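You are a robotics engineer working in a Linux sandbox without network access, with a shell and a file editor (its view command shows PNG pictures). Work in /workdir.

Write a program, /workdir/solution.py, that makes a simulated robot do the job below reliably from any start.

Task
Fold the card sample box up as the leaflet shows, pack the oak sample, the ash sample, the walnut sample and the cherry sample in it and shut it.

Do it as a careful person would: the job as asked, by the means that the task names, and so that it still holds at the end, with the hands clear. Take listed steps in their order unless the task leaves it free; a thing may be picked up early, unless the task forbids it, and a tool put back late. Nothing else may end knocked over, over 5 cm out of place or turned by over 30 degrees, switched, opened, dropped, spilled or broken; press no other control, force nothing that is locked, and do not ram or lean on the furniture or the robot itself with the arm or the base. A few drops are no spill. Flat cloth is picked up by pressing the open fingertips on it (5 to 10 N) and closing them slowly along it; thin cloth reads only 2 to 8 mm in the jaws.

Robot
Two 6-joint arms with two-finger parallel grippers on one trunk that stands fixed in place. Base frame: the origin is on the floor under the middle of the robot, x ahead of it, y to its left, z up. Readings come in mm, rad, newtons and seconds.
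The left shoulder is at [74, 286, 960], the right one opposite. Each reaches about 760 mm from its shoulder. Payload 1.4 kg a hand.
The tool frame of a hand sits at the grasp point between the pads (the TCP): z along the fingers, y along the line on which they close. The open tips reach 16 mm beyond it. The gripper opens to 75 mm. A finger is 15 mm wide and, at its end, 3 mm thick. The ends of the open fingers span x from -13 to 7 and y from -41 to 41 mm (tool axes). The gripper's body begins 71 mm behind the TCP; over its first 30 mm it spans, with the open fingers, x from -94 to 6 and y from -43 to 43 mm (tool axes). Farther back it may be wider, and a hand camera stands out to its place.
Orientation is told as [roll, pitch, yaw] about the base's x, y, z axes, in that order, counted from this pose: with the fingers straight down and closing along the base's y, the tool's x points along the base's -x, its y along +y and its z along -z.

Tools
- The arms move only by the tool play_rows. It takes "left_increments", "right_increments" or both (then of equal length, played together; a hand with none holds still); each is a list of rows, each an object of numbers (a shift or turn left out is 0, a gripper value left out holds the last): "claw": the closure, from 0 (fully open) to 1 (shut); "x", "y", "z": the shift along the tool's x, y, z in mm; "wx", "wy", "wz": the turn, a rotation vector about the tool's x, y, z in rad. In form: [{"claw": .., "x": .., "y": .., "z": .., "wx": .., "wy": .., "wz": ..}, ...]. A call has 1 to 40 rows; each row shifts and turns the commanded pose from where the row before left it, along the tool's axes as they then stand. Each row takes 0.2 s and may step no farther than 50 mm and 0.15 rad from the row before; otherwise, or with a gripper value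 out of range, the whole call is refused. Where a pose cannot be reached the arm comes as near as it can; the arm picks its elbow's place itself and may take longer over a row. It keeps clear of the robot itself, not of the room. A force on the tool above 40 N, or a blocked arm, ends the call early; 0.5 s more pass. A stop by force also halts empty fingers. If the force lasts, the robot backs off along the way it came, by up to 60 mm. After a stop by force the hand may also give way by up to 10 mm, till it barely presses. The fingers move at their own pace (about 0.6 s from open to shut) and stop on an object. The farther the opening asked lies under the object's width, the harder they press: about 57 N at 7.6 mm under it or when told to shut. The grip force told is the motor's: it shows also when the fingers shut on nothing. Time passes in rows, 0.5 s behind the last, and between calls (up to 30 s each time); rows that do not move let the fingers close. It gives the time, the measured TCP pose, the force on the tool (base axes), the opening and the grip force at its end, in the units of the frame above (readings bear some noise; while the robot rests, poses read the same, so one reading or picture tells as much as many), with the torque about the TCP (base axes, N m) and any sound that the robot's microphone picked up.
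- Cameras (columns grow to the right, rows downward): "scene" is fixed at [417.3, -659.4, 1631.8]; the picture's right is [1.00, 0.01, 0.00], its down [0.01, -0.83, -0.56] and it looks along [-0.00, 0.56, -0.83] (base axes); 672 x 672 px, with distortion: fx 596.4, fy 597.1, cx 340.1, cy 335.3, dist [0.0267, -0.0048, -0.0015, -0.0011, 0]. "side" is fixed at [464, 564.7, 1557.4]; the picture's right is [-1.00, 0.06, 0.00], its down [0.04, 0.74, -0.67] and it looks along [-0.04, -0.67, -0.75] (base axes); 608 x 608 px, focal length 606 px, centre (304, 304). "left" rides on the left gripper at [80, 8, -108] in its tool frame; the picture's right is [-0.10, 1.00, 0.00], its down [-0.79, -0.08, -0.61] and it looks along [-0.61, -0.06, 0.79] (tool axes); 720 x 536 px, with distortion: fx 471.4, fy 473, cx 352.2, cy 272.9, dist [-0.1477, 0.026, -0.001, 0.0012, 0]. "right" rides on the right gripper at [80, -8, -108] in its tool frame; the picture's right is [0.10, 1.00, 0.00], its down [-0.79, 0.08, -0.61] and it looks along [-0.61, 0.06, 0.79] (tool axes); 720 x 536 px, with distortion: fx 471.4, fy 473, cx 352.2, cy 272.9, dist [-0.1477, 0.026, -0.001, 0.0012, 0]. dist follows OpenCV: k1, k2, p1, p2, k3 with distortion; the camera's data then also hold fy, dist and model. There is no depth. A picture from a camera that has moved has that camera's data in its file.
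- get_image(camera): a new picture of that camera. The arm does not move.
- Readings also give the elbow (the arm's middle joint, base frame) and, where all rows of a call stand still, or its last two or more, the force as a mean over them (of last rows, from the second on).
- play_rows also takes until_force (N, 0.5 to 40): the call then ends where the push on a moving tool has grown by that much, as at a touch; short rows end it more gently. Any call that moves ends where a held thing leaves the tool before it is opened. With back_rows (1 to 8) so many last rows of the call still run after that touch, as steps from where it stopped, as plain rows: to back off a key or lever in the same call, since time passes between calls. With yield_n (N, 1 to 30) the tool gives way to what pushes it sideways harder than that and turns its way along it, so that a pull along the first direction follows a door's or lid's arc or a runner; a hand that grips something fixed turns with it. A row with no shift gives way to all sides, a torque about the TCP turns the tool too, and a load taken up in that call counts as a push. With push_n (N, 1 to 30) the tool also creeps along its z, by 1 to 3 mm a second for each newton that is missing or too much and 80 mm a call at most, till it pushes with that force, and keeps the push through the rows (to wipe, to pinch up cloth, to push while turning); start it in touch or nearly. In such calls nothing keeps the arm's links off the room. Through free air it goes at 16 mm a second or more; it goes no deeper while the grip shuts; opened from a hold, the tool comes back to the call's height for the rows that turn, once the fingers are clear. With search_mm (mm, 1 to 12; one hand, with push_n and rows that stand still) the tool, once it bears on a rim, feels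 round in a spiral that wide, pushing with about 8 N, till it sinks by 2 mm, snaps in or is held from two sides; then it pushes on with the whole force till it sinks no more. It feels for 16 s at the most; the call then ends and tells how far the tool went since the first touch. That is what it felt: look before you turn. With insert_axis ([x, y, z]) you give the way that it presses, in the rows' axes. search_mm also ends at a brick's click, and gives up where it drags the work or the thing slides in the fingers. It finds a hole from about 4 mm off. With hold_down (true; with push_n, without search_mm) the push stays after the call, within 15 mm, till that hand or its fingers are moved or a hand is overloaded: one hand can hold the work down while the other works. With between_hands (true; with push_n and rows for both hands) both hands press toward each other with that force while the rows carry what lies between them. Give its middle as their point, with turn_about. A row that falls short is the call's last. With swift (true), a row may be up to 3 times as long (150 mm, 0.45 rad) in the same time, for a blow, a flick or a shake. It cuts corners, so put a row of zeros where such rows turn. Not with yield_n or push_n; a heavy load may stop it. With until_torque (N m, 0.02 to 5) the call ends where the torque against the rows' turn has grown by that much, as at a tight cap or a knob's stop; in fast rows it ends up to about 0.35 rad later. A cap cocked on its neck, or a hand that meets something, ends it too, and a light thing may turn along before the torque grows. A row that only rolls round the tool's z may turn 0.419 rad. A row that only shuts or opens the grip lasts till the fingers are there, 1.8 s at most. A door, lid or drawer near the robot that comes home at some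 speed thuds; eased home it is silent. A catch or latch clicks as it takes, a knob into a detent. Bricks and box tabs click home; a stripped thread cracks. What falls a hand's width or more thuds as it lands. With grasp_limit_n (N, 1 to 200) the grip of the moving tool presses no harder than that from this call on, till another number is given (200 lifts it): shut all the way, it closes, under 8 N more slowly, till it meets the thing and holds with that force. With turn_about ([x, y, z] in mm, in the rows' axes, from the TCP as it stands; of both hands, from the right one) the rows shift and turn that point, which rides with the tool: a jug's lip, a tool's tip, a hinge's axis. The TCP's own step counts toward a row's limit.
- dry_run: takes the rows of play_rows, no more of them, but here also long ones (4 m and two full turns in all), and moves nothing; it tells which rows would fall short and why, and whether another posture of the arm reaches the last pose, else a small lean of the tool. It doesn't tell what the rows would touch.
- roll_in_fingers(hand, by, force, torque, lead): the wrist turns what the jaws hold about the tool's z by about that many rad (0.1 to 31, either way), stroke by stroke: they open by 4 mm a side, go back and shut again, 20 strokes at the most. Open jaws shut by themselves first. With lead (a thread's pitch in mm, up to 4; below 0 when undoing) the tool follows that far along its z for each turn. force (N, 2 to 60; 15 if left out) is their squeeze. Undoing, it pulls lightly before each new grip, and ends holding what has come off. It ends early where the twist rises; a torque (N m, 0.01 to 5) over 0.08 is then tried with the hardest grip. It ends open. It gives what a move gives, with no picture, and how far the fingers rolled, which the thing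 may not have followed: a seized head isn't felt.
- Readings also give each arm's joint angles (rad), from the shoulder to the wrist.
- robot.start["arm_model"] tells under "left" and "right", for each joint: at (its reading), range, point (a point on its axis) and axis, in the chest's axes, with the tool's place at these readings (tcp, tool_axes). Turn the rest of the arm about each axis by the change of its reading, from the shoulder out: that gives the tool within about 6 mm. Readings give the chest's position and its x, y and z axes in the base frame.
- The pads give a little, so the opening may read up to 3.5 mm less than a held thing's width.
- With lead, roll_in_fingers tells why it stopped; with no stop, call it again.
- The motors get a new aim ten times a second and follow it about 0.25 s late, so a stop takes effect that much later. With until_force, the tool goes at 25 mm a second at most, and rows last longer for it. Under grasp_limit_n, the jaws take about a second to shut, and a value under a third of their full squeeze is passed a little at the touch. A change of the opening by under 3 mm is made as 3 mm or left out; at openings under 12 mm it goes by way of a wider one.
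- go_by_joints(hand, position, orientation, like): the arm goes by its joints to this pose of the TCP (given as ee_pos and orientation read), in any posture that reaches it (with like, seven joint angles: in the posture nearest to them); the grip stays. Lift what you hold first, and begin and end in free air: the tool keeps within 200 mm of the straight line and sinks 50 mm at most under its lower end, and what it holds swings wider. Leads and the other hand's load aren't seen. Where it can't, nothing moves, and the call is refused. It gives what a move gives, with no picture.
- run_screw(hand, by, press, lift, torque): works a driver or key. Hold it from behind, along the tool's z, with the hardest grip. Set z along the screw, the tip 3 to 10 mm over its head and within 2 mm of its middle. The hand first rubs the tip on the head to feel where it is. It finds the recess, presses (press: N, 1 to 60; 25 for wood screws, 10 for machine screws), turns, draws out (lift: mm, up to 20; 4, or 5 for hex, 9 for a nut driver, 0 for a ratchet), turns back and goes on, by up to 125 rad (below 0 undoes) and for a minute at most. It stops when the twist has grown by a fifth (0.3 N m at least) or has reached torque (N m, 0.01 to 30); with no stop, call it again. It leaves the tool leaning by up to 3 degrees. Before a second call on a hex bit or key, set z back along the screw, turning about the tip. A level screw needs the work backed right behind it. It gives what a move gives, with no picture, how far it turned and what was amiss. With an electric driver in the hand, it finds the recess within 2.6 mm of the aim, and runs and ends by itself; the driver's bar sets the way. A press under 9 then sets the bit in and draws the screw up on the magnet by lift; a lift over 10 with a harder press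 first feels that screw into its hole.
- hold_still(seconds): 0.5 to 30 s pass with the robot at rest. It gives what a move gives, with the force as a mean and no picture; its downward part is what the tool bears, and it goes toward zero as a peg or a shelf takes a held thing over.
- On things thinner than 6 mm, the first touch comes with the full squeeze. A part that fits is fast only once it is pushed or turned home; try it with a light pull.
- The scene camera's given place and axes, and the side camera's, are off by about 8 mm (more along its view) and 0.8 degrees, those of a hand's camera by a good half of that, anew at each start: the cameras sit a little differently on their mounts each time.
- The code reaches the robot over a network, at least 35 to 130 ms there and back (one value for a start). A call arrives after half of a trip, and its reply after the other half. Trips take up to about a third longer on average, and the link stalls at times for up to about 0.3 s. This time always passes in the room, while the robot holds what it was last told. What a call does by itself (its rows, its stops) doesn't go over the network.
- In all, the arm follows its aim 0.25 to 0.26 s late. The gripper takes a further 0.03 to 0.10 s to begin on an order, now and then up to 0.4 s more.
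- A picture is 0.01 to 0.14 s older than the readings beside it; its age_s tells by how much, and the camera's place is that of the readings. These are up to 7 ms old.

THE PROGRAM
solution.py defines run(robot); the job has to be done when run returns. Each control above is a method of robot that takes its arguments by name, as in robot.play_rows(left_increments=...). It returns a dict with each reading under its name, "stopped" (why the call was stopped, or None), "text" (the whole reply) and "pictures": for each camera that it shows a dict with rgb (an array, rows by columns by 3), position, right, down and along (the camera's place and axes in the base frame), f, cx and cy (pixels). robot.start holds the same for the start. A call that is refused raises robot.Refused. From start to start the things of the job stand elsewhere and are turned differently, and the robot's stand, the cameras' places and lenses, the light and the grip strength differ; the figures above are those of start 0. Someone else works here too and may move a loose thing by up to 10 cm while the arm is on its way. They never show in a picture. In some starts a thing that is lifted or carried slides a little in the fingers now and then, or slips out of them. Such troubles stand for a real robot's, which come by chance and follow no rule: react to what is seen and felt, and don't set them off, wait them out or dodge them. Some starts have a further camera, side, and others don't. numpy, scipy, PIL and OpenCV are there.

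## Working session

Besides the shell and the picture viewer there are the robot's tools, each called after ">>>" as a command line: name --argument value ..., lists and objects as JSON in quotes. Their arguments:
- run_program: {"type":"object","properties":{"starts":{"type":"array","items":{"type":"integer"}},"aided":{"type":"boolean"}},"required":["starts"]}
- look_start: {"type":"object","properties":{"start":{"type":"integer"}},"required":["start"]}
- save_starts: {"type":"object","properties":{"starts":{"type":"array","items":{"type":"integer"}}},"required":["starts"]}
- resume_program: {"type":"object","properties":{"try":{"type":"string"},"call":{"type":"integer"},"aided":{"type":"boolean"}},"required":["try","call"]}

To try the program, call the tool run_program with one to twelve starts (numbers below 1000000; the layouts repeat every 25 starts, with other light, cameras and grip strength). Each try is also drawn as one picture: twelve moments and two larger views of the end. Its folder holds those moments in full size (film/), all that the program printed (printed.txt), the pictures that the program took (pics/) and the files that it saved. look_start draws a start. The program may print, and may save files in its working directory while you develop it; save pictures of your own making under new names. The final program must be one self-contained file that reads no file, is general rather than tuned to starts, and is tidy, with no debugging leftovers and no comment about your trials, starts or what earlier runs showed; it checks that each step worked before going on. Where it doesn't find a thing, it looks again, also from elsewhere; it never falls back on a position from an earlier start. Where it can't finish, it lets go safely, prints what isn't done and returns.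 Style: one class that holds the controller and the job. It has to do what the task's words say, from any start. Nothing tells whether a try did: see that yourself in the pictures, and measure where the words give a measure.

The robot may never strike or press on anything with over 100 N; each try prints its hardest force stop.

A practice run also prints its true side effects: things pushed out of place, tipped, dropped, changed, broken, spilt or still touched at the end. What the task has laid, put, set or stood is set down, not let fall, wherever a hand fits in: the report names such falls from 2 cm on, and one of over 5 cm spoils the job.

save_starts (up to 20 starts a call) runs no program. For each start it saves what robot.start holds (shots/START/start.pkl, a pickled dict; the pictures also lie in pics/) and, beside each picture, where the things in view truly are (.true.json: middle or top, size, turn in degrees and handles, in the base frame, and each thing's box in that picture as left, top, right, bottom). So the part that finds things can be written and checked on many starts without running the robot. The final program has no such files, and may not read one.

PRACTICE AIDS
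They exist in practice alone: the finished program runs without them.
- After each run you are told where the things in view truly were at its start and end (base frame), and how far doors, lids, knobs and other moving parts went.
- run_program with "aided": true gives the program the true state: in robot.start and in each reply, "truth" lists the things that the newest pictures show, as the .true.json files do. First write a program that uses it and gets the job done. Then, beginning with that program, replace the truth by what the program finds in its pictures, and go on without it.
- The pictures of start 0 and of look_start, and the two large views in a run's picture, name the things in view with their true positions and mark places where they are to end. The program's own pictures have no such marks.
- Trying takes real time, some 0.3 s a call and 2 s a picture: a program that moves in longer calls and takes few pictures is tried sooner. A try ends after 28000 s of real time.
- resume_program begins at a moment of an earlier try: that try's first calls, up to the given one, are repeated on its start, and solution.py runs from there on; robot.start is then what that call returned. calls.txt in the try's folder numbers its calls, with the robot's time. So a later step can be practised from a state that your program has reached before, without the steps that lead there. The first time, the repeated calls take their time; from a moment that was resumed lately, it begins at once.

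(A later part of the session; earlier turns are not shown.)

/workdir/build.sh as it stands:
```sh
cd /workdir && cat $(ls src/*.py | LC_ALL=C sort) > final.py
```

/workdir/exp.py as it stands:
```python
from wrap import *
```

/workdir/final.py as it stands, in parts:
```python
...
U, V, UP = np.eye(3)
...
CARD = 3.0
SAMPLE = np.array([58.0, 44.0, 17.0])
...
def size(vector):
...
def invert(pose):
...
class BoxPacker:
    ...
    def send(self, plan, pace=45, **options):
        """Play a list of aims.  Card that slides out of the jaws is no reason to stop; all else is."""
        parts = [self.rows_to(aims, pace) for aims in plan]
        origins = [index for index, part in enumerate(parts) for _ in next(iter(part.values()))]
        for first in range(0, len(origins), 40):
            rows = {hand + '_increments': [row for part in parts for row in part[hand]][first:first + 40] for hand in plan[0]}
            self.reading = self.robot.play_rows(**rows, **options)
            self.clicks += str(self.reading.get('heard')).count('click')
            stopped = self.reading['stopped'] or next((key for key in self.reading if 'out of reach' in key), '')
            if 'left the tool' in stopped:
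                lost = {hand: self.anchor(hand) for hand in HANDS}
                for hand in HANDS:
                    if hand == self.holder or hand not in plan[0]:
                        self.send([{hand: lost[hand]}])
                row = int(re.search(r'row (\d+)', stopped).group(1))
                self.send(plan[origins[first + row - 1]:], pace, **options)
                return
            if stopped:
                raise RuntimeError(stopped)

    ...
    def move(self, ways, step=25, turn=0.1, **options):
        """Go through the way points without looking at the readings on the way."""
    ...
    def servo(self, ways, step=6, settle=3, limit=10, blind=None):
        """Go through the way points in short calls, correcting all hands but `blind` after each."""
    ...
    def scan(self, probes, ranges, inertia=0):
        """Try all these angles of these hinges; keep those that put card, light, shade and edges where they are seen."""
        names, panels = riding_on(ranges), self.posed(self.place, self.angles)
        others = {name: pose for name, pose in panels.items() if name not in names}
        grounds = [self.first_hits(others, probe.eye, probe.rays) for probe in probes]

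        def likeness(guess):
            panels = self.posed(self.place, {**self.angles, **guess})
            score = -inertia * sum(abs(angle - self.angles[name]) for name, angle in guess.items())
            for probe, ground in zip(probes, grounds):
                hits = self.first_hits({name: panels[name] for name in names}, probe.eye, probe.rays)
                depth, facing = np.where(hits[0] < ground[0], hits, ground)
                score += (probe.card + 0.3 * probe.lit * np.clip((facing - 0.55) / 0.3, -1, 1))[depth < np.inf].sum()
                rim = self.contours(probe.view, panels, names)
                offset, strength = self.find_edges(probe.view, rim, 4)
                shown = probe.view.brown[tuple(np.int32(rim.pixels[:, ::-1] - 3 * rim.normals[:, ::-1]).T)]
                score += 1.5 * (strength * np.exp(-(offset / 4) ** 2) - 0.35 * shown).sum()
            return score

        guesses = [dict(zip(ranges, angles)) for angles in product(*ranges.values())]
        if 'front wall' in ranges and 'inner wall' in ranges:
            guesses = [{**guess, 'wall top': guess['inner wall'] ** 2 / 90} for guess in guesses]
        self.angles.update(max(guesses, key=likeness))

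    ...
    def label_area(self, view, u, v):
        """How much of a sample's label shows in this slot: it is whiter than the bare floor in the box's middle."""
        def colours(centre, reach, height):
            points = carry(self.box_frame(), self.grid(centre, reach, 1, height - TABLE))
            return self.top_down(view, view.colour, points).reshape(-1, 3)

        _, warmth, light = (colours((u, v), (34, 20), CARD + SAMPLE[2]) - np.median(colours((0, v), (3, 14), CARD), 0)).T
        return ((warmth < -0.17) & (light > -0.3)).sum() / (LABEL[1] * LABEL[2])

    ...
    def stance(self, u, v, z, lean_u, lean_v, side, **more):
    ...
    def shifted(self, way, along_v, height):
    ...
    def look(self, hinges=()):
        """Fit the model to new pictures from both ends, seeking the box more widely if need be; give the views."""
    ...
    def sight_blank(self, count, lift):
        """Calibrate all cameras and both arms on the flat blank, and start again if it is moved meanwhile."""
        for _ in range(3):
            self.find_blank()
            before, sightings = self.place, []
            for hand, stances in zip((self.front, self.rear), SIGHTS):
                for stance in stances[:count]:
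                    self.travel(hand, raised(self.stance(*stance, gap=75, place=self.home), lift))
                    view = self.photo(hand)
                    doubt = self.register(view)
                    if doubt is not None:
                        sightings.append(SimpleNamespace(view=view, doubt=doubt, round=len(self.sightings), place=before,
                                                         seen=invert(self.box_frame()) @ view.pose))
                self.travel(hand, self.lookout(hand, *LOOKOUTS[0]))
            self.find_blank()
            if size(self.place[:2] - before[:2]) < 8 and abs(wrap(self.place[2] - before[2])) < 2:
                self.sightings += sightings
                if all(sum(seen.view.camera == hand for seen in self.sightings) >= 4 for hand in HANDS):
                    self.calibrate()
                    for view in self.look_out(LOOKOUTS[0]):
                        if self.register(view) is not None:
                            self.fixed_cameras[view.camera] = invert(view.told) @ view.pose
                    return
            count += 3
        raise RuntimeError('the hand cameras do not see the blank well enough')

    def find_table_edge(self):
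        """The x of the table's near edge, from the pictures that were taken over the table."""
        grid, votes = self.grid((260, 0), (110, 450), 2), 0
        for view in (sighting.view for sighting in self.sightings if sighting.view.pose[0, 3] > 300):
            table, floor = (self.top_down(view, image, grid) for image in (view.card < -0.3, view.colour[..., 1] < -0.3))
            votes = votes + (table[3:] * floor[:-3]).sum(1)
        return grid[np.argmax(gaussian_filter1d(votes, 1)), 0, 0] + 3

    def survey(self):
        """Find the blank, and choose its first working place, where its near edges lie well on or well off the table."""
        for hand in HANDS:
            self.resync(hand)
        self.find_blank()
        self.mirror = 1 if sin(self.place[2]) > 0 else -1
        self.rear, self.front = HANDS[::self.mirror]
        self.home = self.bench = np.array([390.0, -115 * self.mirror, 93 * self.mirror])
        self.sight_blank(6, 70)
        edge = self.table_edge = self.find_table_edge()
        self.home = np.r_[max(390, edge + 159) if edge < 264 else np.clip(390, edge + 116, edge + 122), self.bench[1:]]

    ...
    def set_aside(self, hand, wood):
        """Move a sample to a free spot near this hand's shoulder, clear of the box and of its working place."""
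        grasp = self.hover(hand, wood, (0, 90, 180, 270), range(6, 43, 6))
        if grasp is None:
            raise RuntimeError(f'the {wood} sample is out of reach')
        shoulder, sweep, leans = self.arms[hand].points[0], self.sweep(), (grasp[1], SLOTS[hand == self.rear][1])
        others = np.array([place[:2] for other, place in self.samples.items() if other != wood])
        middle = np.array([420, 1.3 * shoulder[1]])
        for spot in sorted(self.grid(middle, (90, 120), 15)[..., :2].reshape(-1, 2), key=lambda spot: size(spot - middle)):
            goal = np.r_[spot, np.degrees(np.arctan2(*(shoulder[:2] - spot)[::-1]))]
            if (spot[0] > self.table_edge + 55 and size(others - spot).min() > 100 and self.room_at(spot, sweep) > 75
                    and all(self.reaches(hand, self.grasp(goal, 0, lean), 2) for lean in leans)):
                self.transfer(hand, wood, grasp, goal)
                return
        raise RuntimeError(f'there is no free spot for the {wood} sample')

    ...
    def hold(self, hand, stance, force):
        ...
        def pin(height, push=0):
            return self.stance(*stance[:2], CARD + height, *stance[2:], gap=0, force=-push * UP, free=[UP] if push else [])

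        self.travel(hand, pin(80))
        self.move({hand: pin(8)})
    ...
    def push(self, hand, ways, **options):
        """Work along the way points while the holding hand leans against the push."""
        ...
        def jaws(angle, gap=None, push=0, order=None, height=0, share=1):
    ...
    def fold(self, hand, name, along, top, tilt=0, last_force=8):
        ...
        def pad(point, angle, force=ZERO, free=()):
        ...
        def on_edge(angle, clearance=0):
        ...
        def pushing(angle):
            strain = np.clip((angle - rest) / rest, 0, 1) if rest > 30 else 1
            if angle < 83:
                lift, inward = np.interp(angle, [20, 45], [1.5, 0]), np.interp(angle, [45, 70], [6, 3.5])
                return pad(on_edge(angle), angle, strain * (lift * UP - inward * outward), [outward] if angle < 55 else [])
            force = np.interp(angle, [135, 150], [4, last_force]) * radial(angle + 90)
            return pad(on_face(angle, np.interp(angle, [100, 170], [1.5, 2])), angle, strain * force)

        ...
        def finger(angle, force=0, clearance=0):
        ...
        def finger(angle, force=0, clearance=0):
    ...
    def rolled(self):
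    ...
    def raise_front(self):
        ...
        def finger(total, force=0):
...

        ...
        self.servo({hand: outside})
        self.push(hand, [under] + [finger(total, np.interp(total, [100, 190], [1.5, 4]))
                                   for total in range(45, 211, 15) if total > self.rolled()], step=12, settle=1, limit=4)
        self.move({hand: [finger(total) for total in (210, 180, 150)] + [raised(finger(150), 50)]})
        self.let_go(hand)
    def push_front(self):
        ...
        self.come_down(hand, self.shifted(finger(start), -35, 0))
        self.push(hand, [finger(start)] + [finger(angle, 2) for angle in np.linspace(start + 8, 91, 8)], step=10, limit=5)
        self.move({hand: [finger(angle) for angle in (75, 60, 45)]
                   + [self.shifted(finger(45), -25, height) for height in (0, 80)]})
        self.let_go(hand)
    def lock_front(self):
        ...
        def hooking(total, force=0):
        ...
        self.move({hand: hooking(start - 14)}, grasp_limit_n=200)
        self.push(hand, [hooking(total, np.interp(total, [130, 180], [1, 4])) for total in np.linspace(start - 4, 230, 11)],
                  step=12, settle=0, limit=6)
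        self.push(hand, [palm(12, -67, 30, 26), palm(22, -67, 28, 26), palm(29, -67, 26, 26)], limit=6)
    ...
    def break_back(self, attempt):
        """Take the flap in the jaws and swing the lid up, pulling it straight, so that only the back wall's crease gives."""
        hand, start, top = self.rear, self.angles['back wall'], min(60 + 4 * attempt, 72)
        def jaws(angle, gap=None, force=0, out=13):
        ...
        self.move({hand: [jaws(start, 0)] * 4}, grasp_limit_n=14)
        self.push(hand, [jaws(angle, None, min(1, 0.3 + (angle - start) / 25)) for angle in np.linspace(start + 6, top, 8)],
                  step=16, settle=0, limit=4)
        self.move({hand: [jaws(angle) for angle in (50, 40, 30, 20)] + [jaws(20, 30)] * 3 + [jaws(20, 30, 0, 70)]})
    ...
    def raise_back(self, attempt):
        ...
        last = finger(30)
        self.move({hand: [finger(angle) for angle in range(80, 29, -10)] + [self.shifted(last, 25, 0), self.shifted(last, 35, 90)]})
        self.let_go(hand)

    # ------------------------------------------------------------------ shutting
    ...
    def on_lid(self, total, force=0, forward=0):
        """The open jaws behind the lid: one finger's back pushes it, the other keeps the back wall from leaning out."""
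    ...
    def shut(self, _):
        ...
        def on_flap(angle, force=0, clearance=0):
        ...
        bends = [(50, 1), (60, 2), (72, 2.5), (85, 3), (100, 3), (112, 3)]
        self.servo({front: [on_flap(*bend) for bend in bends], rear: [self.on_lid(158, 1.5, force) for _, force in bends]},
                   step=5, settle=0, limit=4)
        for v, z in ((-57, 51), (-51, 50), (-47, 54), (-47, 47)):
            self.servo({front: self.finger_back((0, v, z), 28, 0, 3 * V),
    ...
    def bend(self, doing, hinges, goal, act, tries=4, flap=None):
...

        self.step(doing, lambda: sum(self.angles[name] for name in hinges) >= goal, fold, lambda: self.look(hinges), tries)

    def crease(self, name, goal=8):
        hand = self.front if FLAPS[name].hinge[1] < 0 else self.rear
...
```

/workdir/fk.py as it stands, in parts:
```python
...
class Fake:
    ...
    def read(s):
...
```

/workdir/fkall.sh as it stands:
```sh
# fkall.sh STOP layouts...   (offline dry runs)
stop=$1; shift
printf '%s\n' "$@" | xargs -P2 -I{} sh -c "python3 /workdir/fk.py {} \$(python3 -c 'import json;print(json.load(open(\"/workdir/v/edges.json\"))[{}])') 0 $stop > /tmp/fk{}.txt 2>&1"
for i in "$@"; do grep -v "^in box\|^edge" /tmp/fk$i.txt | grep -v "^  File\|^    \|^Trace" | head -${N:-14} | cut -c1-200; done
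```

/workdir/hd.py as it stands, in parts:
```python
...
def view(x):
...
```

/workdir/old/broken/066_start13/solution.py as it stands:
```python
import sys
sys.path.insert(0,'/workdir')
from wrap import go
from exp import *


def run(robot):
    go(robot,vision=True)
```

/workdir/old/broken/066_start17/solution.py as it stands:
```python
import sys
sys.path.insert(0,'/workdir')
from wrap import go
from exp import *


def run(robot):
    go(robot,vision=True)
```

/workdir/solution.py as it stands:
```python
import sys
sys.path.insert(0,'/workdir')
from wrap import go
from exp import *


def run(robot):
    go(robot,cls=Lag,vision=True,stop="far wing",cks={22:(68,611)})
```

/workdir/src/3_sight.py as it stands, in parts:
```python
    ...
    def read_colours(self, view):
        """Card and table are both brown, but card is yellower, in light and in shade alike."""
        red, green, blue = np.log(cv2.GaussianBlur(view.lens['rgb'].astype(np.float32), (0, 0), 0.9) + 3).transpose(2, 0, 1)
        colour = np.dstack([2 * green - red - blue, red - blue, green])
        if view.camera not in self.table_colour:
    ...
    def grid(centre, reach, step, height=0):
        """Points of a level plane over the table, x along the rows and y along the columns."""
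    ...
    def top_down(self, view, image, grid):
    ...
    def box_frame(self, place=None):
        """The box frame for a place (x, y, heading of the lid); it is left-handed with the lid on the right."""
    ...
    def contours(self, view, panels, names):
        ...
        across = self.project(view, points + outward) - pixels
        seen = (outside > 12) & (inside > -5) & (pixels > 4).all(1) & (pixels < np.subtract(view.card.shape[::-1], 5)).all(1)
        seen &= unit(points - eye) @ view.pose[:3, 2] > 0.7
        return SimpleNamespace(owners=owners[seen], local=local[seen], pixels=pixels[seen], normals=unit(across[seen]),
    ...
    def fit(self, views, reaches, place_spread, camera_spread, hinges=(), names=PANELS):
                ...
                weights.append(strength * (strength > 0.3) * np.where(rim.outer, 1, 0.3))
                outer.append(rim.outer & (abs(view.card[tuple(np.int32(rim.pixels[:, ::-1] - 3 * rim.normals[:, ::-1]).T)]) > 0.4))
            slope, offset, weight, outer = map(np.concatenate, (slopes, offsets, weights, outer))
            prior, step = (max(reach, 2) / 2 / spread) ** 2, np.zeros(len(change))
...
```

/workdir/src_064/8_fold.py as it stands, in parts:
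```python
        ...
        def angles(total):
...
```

```bash
cd /workdir && cp final.py /tmp/before.py && cat > /tmp/e5.py <<'EOF'
import glob
R=[("""            rows = {hand + '_increments': [row for part in parts for row in part[hand]][first:first + 40] for hand in plan[0]}
""","""            rows = {hand + '_increments': [row for part in parts for row in part[hand]][first:first + 40]
                    for hand in plan[0]}
"""),
("""        red, green, blue = np.log(cv2.GaussianBlur(view.lens['rgb'].astype(np.float32), (0, 0), 0.9) + 3).transpose(2, 0, 1)
""","""        blurred = cv2.GaussianBlur(view.lens['rgb'].astype(np.float32), (0, 0), 0.9)
        red, green, blue = np.log(blurred + 3).transpose(2, 0, 1)
"""),
("""        seen = (outside > 12) & (inside > -5) & (pixels > 4).all(1) & (pixels < np.subtract(view.card.shape[::-1], 5)).all(1)
""","""        framed = (pixels > 4).all(1) & (pixels < np.subtract(view.card.shape[::-1], 5)).all(1)
        seen = (outside > 12) & (inside > -5) & framed
"""),
("""                outer.append(rim.outer & (abs(view.card[tuple(np.int32(rim.pixels[:, ::-1] - 3 * rim.normals[:, ::-1]).T)]) > 0.4))
""","""                within = tuple(np.int32(rim.pixels[:, ::-1] - 3 * rim.normals[:, ::-1]).T)
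                outer.append(rim.outer & (abs(view.card[within]) > 0.4))
"""),
("Try all these angles of these hinges; keep those that put card, light, shade and edges where they are seen.","Try these angles of these hinges; keep those that put card, light, shade and edges where they are seen."),
("""        _, warmth, light = (colours((u, v), (34, 20), CARD + SAMPLE[2]) - np.median(colours((0, v), (3, 14), CARD), 0)).T
""","""        floor = np.median(colours((0, v), (3, 14), CARD), 0)
        _, warmth, light = (colours((u, v), (34, 20), CARD + SAMPLE[2]) - floor).T
"""),
("""                        sightings.append(SimpleNamespace(view=view, doubt=doubt, round=len(self.sightings), place=before,
                                                         seen=invert(self.box_frame()) @ view.pose))
""","""                        sightings.append(SimpleNamespace(view=view, doubt=doubt, round=len(self.sightings),
                                                         place=before, seen=invert(self.box_frame()) @ view.pose))
"""),
("""            table, floor = (self.top_down(view, image, grid) for image in (view.card < -0.3, view.colour[..., 1] < -0.3))
""","""            table = self.top_down(view, view.card < -0.3, grid)
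            floor = self.top_down(view, view.colour[..., 1] < -0.3, grid)
"""),
("Find the blank, and choose its first working place, where its near edges lie well on or well off the table.","Find the blank and choose its first working place, with its near edges well on or well off the table."),
("""        for spot in sorted(self.grid(middle, (90, 120), 15)[..., :2].reshape(-1, 2), key=lambda spot: size(spot - middle)):
""","""        spots = self.grid(middle, (90, 120), 15)[..., :2].reshape(-1, 2)
        for spot in sorted(spots, key=lambda spot: size(spot - middle)):
"""),
("""            return self.stance(*stance[:2], CARD + height, *stance[2:], gap=0, force=-push * UP, free=[UP] if push else [])
""","""            return self.stance(*stance[:2], CARD + height, *stance[2:],
                               gap=0, force=-push * UP, free=[UP] if push else [])
"""),
("""                return pad(on_edge(angle), angle, strain * (lift * UP - inward * outward), [outward] if angle < 55 else [])
""","""                force = lift * UP - inward * outward
                return pad(on_edge(angle), angle, strain * force, [outward] if angle < 55 else [])
"""),
("""        self.push(hand, [under] + [finger(total, np.interp(total, [100, 190], [1.5, 4]))
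                                   for total in range(45, 211, 15) if total > self.rolled()], step=12, settle=1, limit=4)
""","""        totals = [total for total in range(45, 211, 15) if total > self.rolled()]
        self.push(hand, [under] + [finger(total, np.interp(total, [100, 190], [1.5, 4])) for total in totals],
                  step=12, settle=1, limit=4)
"""),
("""        self.push(hand, [finger(start)] + [finger(angle, 2) for angle in np.linspace(start + 8, 91, 8)], step=10, limit=5)
""","""        self.push(hand, [finger(start)] + [finger(angle, 2) for angle in np.linspace(start + 8, 91, 8)],
                  step=10, limit=5)
"""),
("""        self.push(hand, [hooking(total, np.interp(total, [130, 180], [1, 4])) for total in np.linspace(start - 4, 230, 11)],
""","""        totals = np.linspace(start - 4, 230, 11)
        self.push(hand, [hooking(total, np.interp(total, [130, 180], [1, 4])) for total in totals],
"""),
("Take the flap in the jaws and swing the lid up, pulling it straight, so that only the back wall's crease gives.","Take the flap in the jaws and swing the lid up, pulled straight, so that the back wall's crease gives."),
("""        self.push(hand, [jaws(angle, None, min(1, 0.3 + (angle - start) / 25)) for angle in np.linspace(start + 6, top, 8)],
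""","""        angles = np.linspace(start + 6, top, 8)
        self.push(hand, [jaws(angle, None, min(1, 0.3 + (angle - start) / 25)) for angle in angles],
"""),
("""        self.move({hand: [finger(angle) for angle in range(80, 29, -10)] + [self.shifted(last, 25, 0), self.shifted(last, 35, 90)]})
""","""        self.move({hand: [finger(angle) for angle in range(80, 29, -10)]
                   + [self.shifted(last, 25, 0), self.shifted(last, 35, 90)]})
"""),
("""        self.servo({front: [on_flap(*bend) for bend in bends], rear: [self.on_lid(158, 1.5, force) for _, force in bends]},
                   step=5, settle=0, limit=4)
""","""        self.servo({front: [on_flap(*bend) for bend in bends],
                    rear: [self.on_lid(158, 1.5, force) for _, force in bends]}, step=5, settle=0, limit=4)
"""),
("""        self.step(doing, lambda: sum(self.angles[name] for name in hinges) >= goal, fold, lambda: self.look(hinges), tries)
""","""        self.step(doing, lambda: sum(self.angles[name] for name in hinges) >= goal, fold,
                  lambda: self.look(hinges), tries)
""")]
T={f:open(f).read() for f in glob.glob('/workdir/src/*.py')}
for a,b in R:
    fs=[f for f in T if a in T[f]]; assert len(fs)==1,a
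    T[fs[0]]=T[fs[0]].replace(a,b)
for f,t in T.items(): open(f,'w').write(t)
EOF
python3 /tmp/e5.py; sh build.sh; awk 'length>120' final.py; grep -n "within\|framed" final.py; cat src/3_sight.py | sed -n '/def contours/,$p'; N=30 sh fkall.sh none 4 22 | grep -E "calls|Not fin|Stopped|Error|ROW|IK"; python3 tk.py shut 6 2>&1 | tail -5 | cut -c1-160
```

```text
657:        framed = (pixels > 4).all(1) & (pixels < np.subtract(view.card.shape[::-1], 5)).all(1)
658:        seen = (outside > 12) & (inside > -5) & framed
665:        """Across each contour point, the offset (px) and the strength (0 to 1) of the best edge within reach."""
717:                within = tuple(np.int32(rim.pixels[:, ::-1] - 3 * rim.normals[:, ::-1]).T)
718:                outer.append(rim.outer & (abs(view.card[within]) > 0.4))
1043:        """Look for a sample with this hand; tell whether it lies within (mm, degrees) of where it was."""
1154:        """The first of these points that lies flat on the table and within reach, here and at the working place."""
    def contours(self, view, panels, names):
        """Points on the rims of these panels that the view shows, against other card or against the room.

        A cut face that is turned from the light looks dark, so there the rim ends with the broad face.
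        """
        eye, parts = view.pose[:3, 3], []
        for index, (name, pose) in enumerate(panels.items()):
            if name in names:
                local, normals = SLABS[name].points.copy(), SLABS[name].normals
                to_eye = unit(carry(invert(pose), eye) - local)
                face, cut = np.sign(to_eye[:, 2]), (to_eye * normals).sum(1)
                lit = (cut > 0) & (normals @ pose[2, :3] > face * pose[2, 2] - 0.3)
                local[:, 2] = CARD * ((face > 0) ^ lit)
                outward = unit(np.cross(np.cross(UP, normals), to_eye))
                outward *= np.sign((outward * (normals - UP * (face * cut)[:, None])).sum(1))[:, None]
                parts.append((np.full(len(local), index), local, carry(pose, local), outward @ pose[:3, :3].T,
                              CARD * np.maximum(cut, 0) * ~lit))
        owners, local, points, outward, dark = map(np.concatenate, zip(*parts))
        rays = unit(np.r_[points + 4.5 * outward, points - outward] - eye)
        outside, inside = self.first_hits(panels, eye, rays, np.tile(owners, 2))[0].reshape(2, -1) - size(points - eye)
        pixels = self.project(view, points)
        across = self.project(view, points + outward) - pixels
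        framed = (pixels > 4).all(1) & (pixels < np.subtract(view.card.shape[::-1], 5)).all(1)
        seen = (outside > 12) & (inside > -5) & framed
        seen &= unit(points - eye) @ view.pose[:3, 2] > 0.7
        return SimpleNamespace(owners=owners[seen], local=local[seen], pixels=pixels[seen], normals=unit(across[seen]),
                               dark=(across * dark[:, None])[seen], outer=np.isinf(outside[seen]))

    @staticmethod
    def find_edges(view, rim, reach):
        """Across each contour point, the offset (px) and the strength (0 to 1) of the best edge within reach."""
        spacing = max(0.5, reach / 30)
        offsets = spacing * np.arange(-int(reach / spacing) - 8, int(reach / spacing) + 9)
        lines = rim.pixels[:, None] + offsets[:, None] * rim.normals[:, None]
        card, beyond, yellow, light = (
            map_coordinates(image, [at[..., 1], at[..., 0]], order=1, mode='nearest') for image, at in (
                (view.card, lines), (view.card, lines + rim.dark[:, None]),
                (view.colour[..., 0], lines), (view.colour[..., 2], lines)))
        inner, outer = np.roll(uniform_filter1d(card, 7), 5, 1), np.roll(uniform_filter1d(beyond, 7), -5, 1)
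        glow = np.exp(light)
        fall = -gaussian_filter1d(yellow * glow, 1.5, order=1) * 36 * (inner > 0.3) * (outer < 0.3)
        shade = abs(gaussian_filter1d(light, 1.5, order=1)) * 9 * (np.minimum(inner, outer) > 0.1)
        glow = np.median(glow[:, :len(offsets) // 2], 1)[:, None]
        strength = np.where(rim.outer[:, None], fall / glow, shade)[:, 7:-7]
        rated = np.tanh(strength) * (1 - 0.4 * abs(offsets[7:-7]) / reach)
        peaks = (strength[:, 1:-1] >= strength[:, :-2]) & (strength[:, 1:-1] >= strength[:, 2:])
        rows, best = np.arange(len(lines)), (rated[:, 1:-1] * peaks).argmax(1)
        before, top, after = (strength[rows, best + shift] for shift in range(3))
        fine = np.clip((before - after) / (2 * (before - 2 * top + after) - 1e-9), -0.5, 0.5)
        return offsets[8:-8][best] + spacing * fine, np.clip(top, 0, 1) * peaks[rows, best]

    def fit(self, views, reaches, place_spread, camera_spread, hinges=(), names=PANELS):
        """Fit the box's place, these hinges and the views' poses to the edges, searching ever nearer.

        Gives the share of the outline that the pictures bear out, and how sure the last view's pose is.
        """
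        hinges, poses = list(hinges), [view.pose for view in views]
        start = np.r_[self.place, [self.angles[name] for name in hinges]]
        spread = np.concatenate([place_spread, [6] * len(hinges)] + [camera_spread(view) for view in views])
        change, count = np.zeros(len(spread)), len(start)

        def model(change):
            values = start + change[:count]
            return self.posed(values[:3], {**self.angles, **dict(zip(hinges, values[3:]))})

        for reach in reaches:
            panels = model(change)
            varied = [np.array(list(model(change + 0.01 * row).values())) for row in np.eye(len(change))[:count]]
            slopes, offsets, weights, outer = [], [], [], []
            for index, view in enumerate(views):
                rim = self.contours(view, panels, names)
                offset, strength = self.find_edges(view, rim, reach)
                points = [np.einsum('nij,nj->ni', frames[rim.owners, :3, :3], rim.local) + frames[rim.owners, :3, 3]
                          for frames in varied + [np.array(list(panels.values()))]]
                moved = [(self.project(view, points[i]) - rim.pixels) / 0.01 for i in range(count)]
                moved += [np.zeros_like(rim.pixels)] * 6 * index
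                moved += [(self.project(view, points[-1], view.pose @ nudge(1e-4 * row)) - rim.pixels) / 1e-4
                          for row in np.eye(6)]
                moved += [np.zeros_like(rim.pixels)] * 6 * (len(views) - 1 - index)
                slopes.append((np.array(moved) * rim.normals).sum(-1).T)
                offsets.append(offset)
                weights.append(strength * (strength > 0.3) * np.where(rim.outer, 1, 0.3))
                within = tuple(np.int32(rim.pixels[:, ::-1] - 3 * rim.normals[:, ::-1]).T)
                outer.append(rim.outer & (abs(view.card[within]) > 0.4))
            slope, offset, weight, outer = map(np.concatenate, (slopes, offsets, weights, outer))
            prior, step = (max(reach, 2) / 2 / spread) ** 2, np.zeros(len(change))
            for sharpness in np.linspace(1, 4, 8):
                trust = weight / (1 + (sharpness * (offset - slope @ step) / max(reach, 4)) ** 2) ** 2
                information = (slope.T * trust) @ slope + np.diag(prior)
                step = np.linalg.solve(information, (slope.T * trust) @ offset - prior * change)
            change += step
            for index, view in enumerate(views):
                view.pose = poses[index] @ nudge(change[count + 6 * index:][:6])
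        self.place = (start + change[:count])[:3]
        self.angles.update(zip(hinges, (start + change[:count])[3:]))
        agreeing = outer & (weight > 0) & (abs(offset - slope @ step) < 1.5)
        return agreeing.sum() / max(outer.sum(), 60), np.linalg.inv(information)[-6:, -6:]
4 calls 803 {}
22 calls 795 {}
shut 7 rms [1.  1.2 0.2] share 0.68..0.80 t 9.0 fw+0.1~0.0 bw-0.3~1.1 lid+1.7~1.2 flap+0.0~13.0 fs-0.7~0.3 fbe+0.0~1.3 Fw+0.0~0.8 ns-0.7~0.3 nbe+0.0~0.8 Nw+0.0~
    060:5/33 [0.8 0.6 0.2] 0.74 ['bw', 'lid'] flap+37(24) Nw-20(97)
    060:8/34 [ 0.6 -0.2 -0.4] 0.76 ['bw', 'lid'] flap+15(54)
```

```bash
cd /workdir && cp final.py solution.py && cp final.py final_072.py
```

```text
(no output)
```

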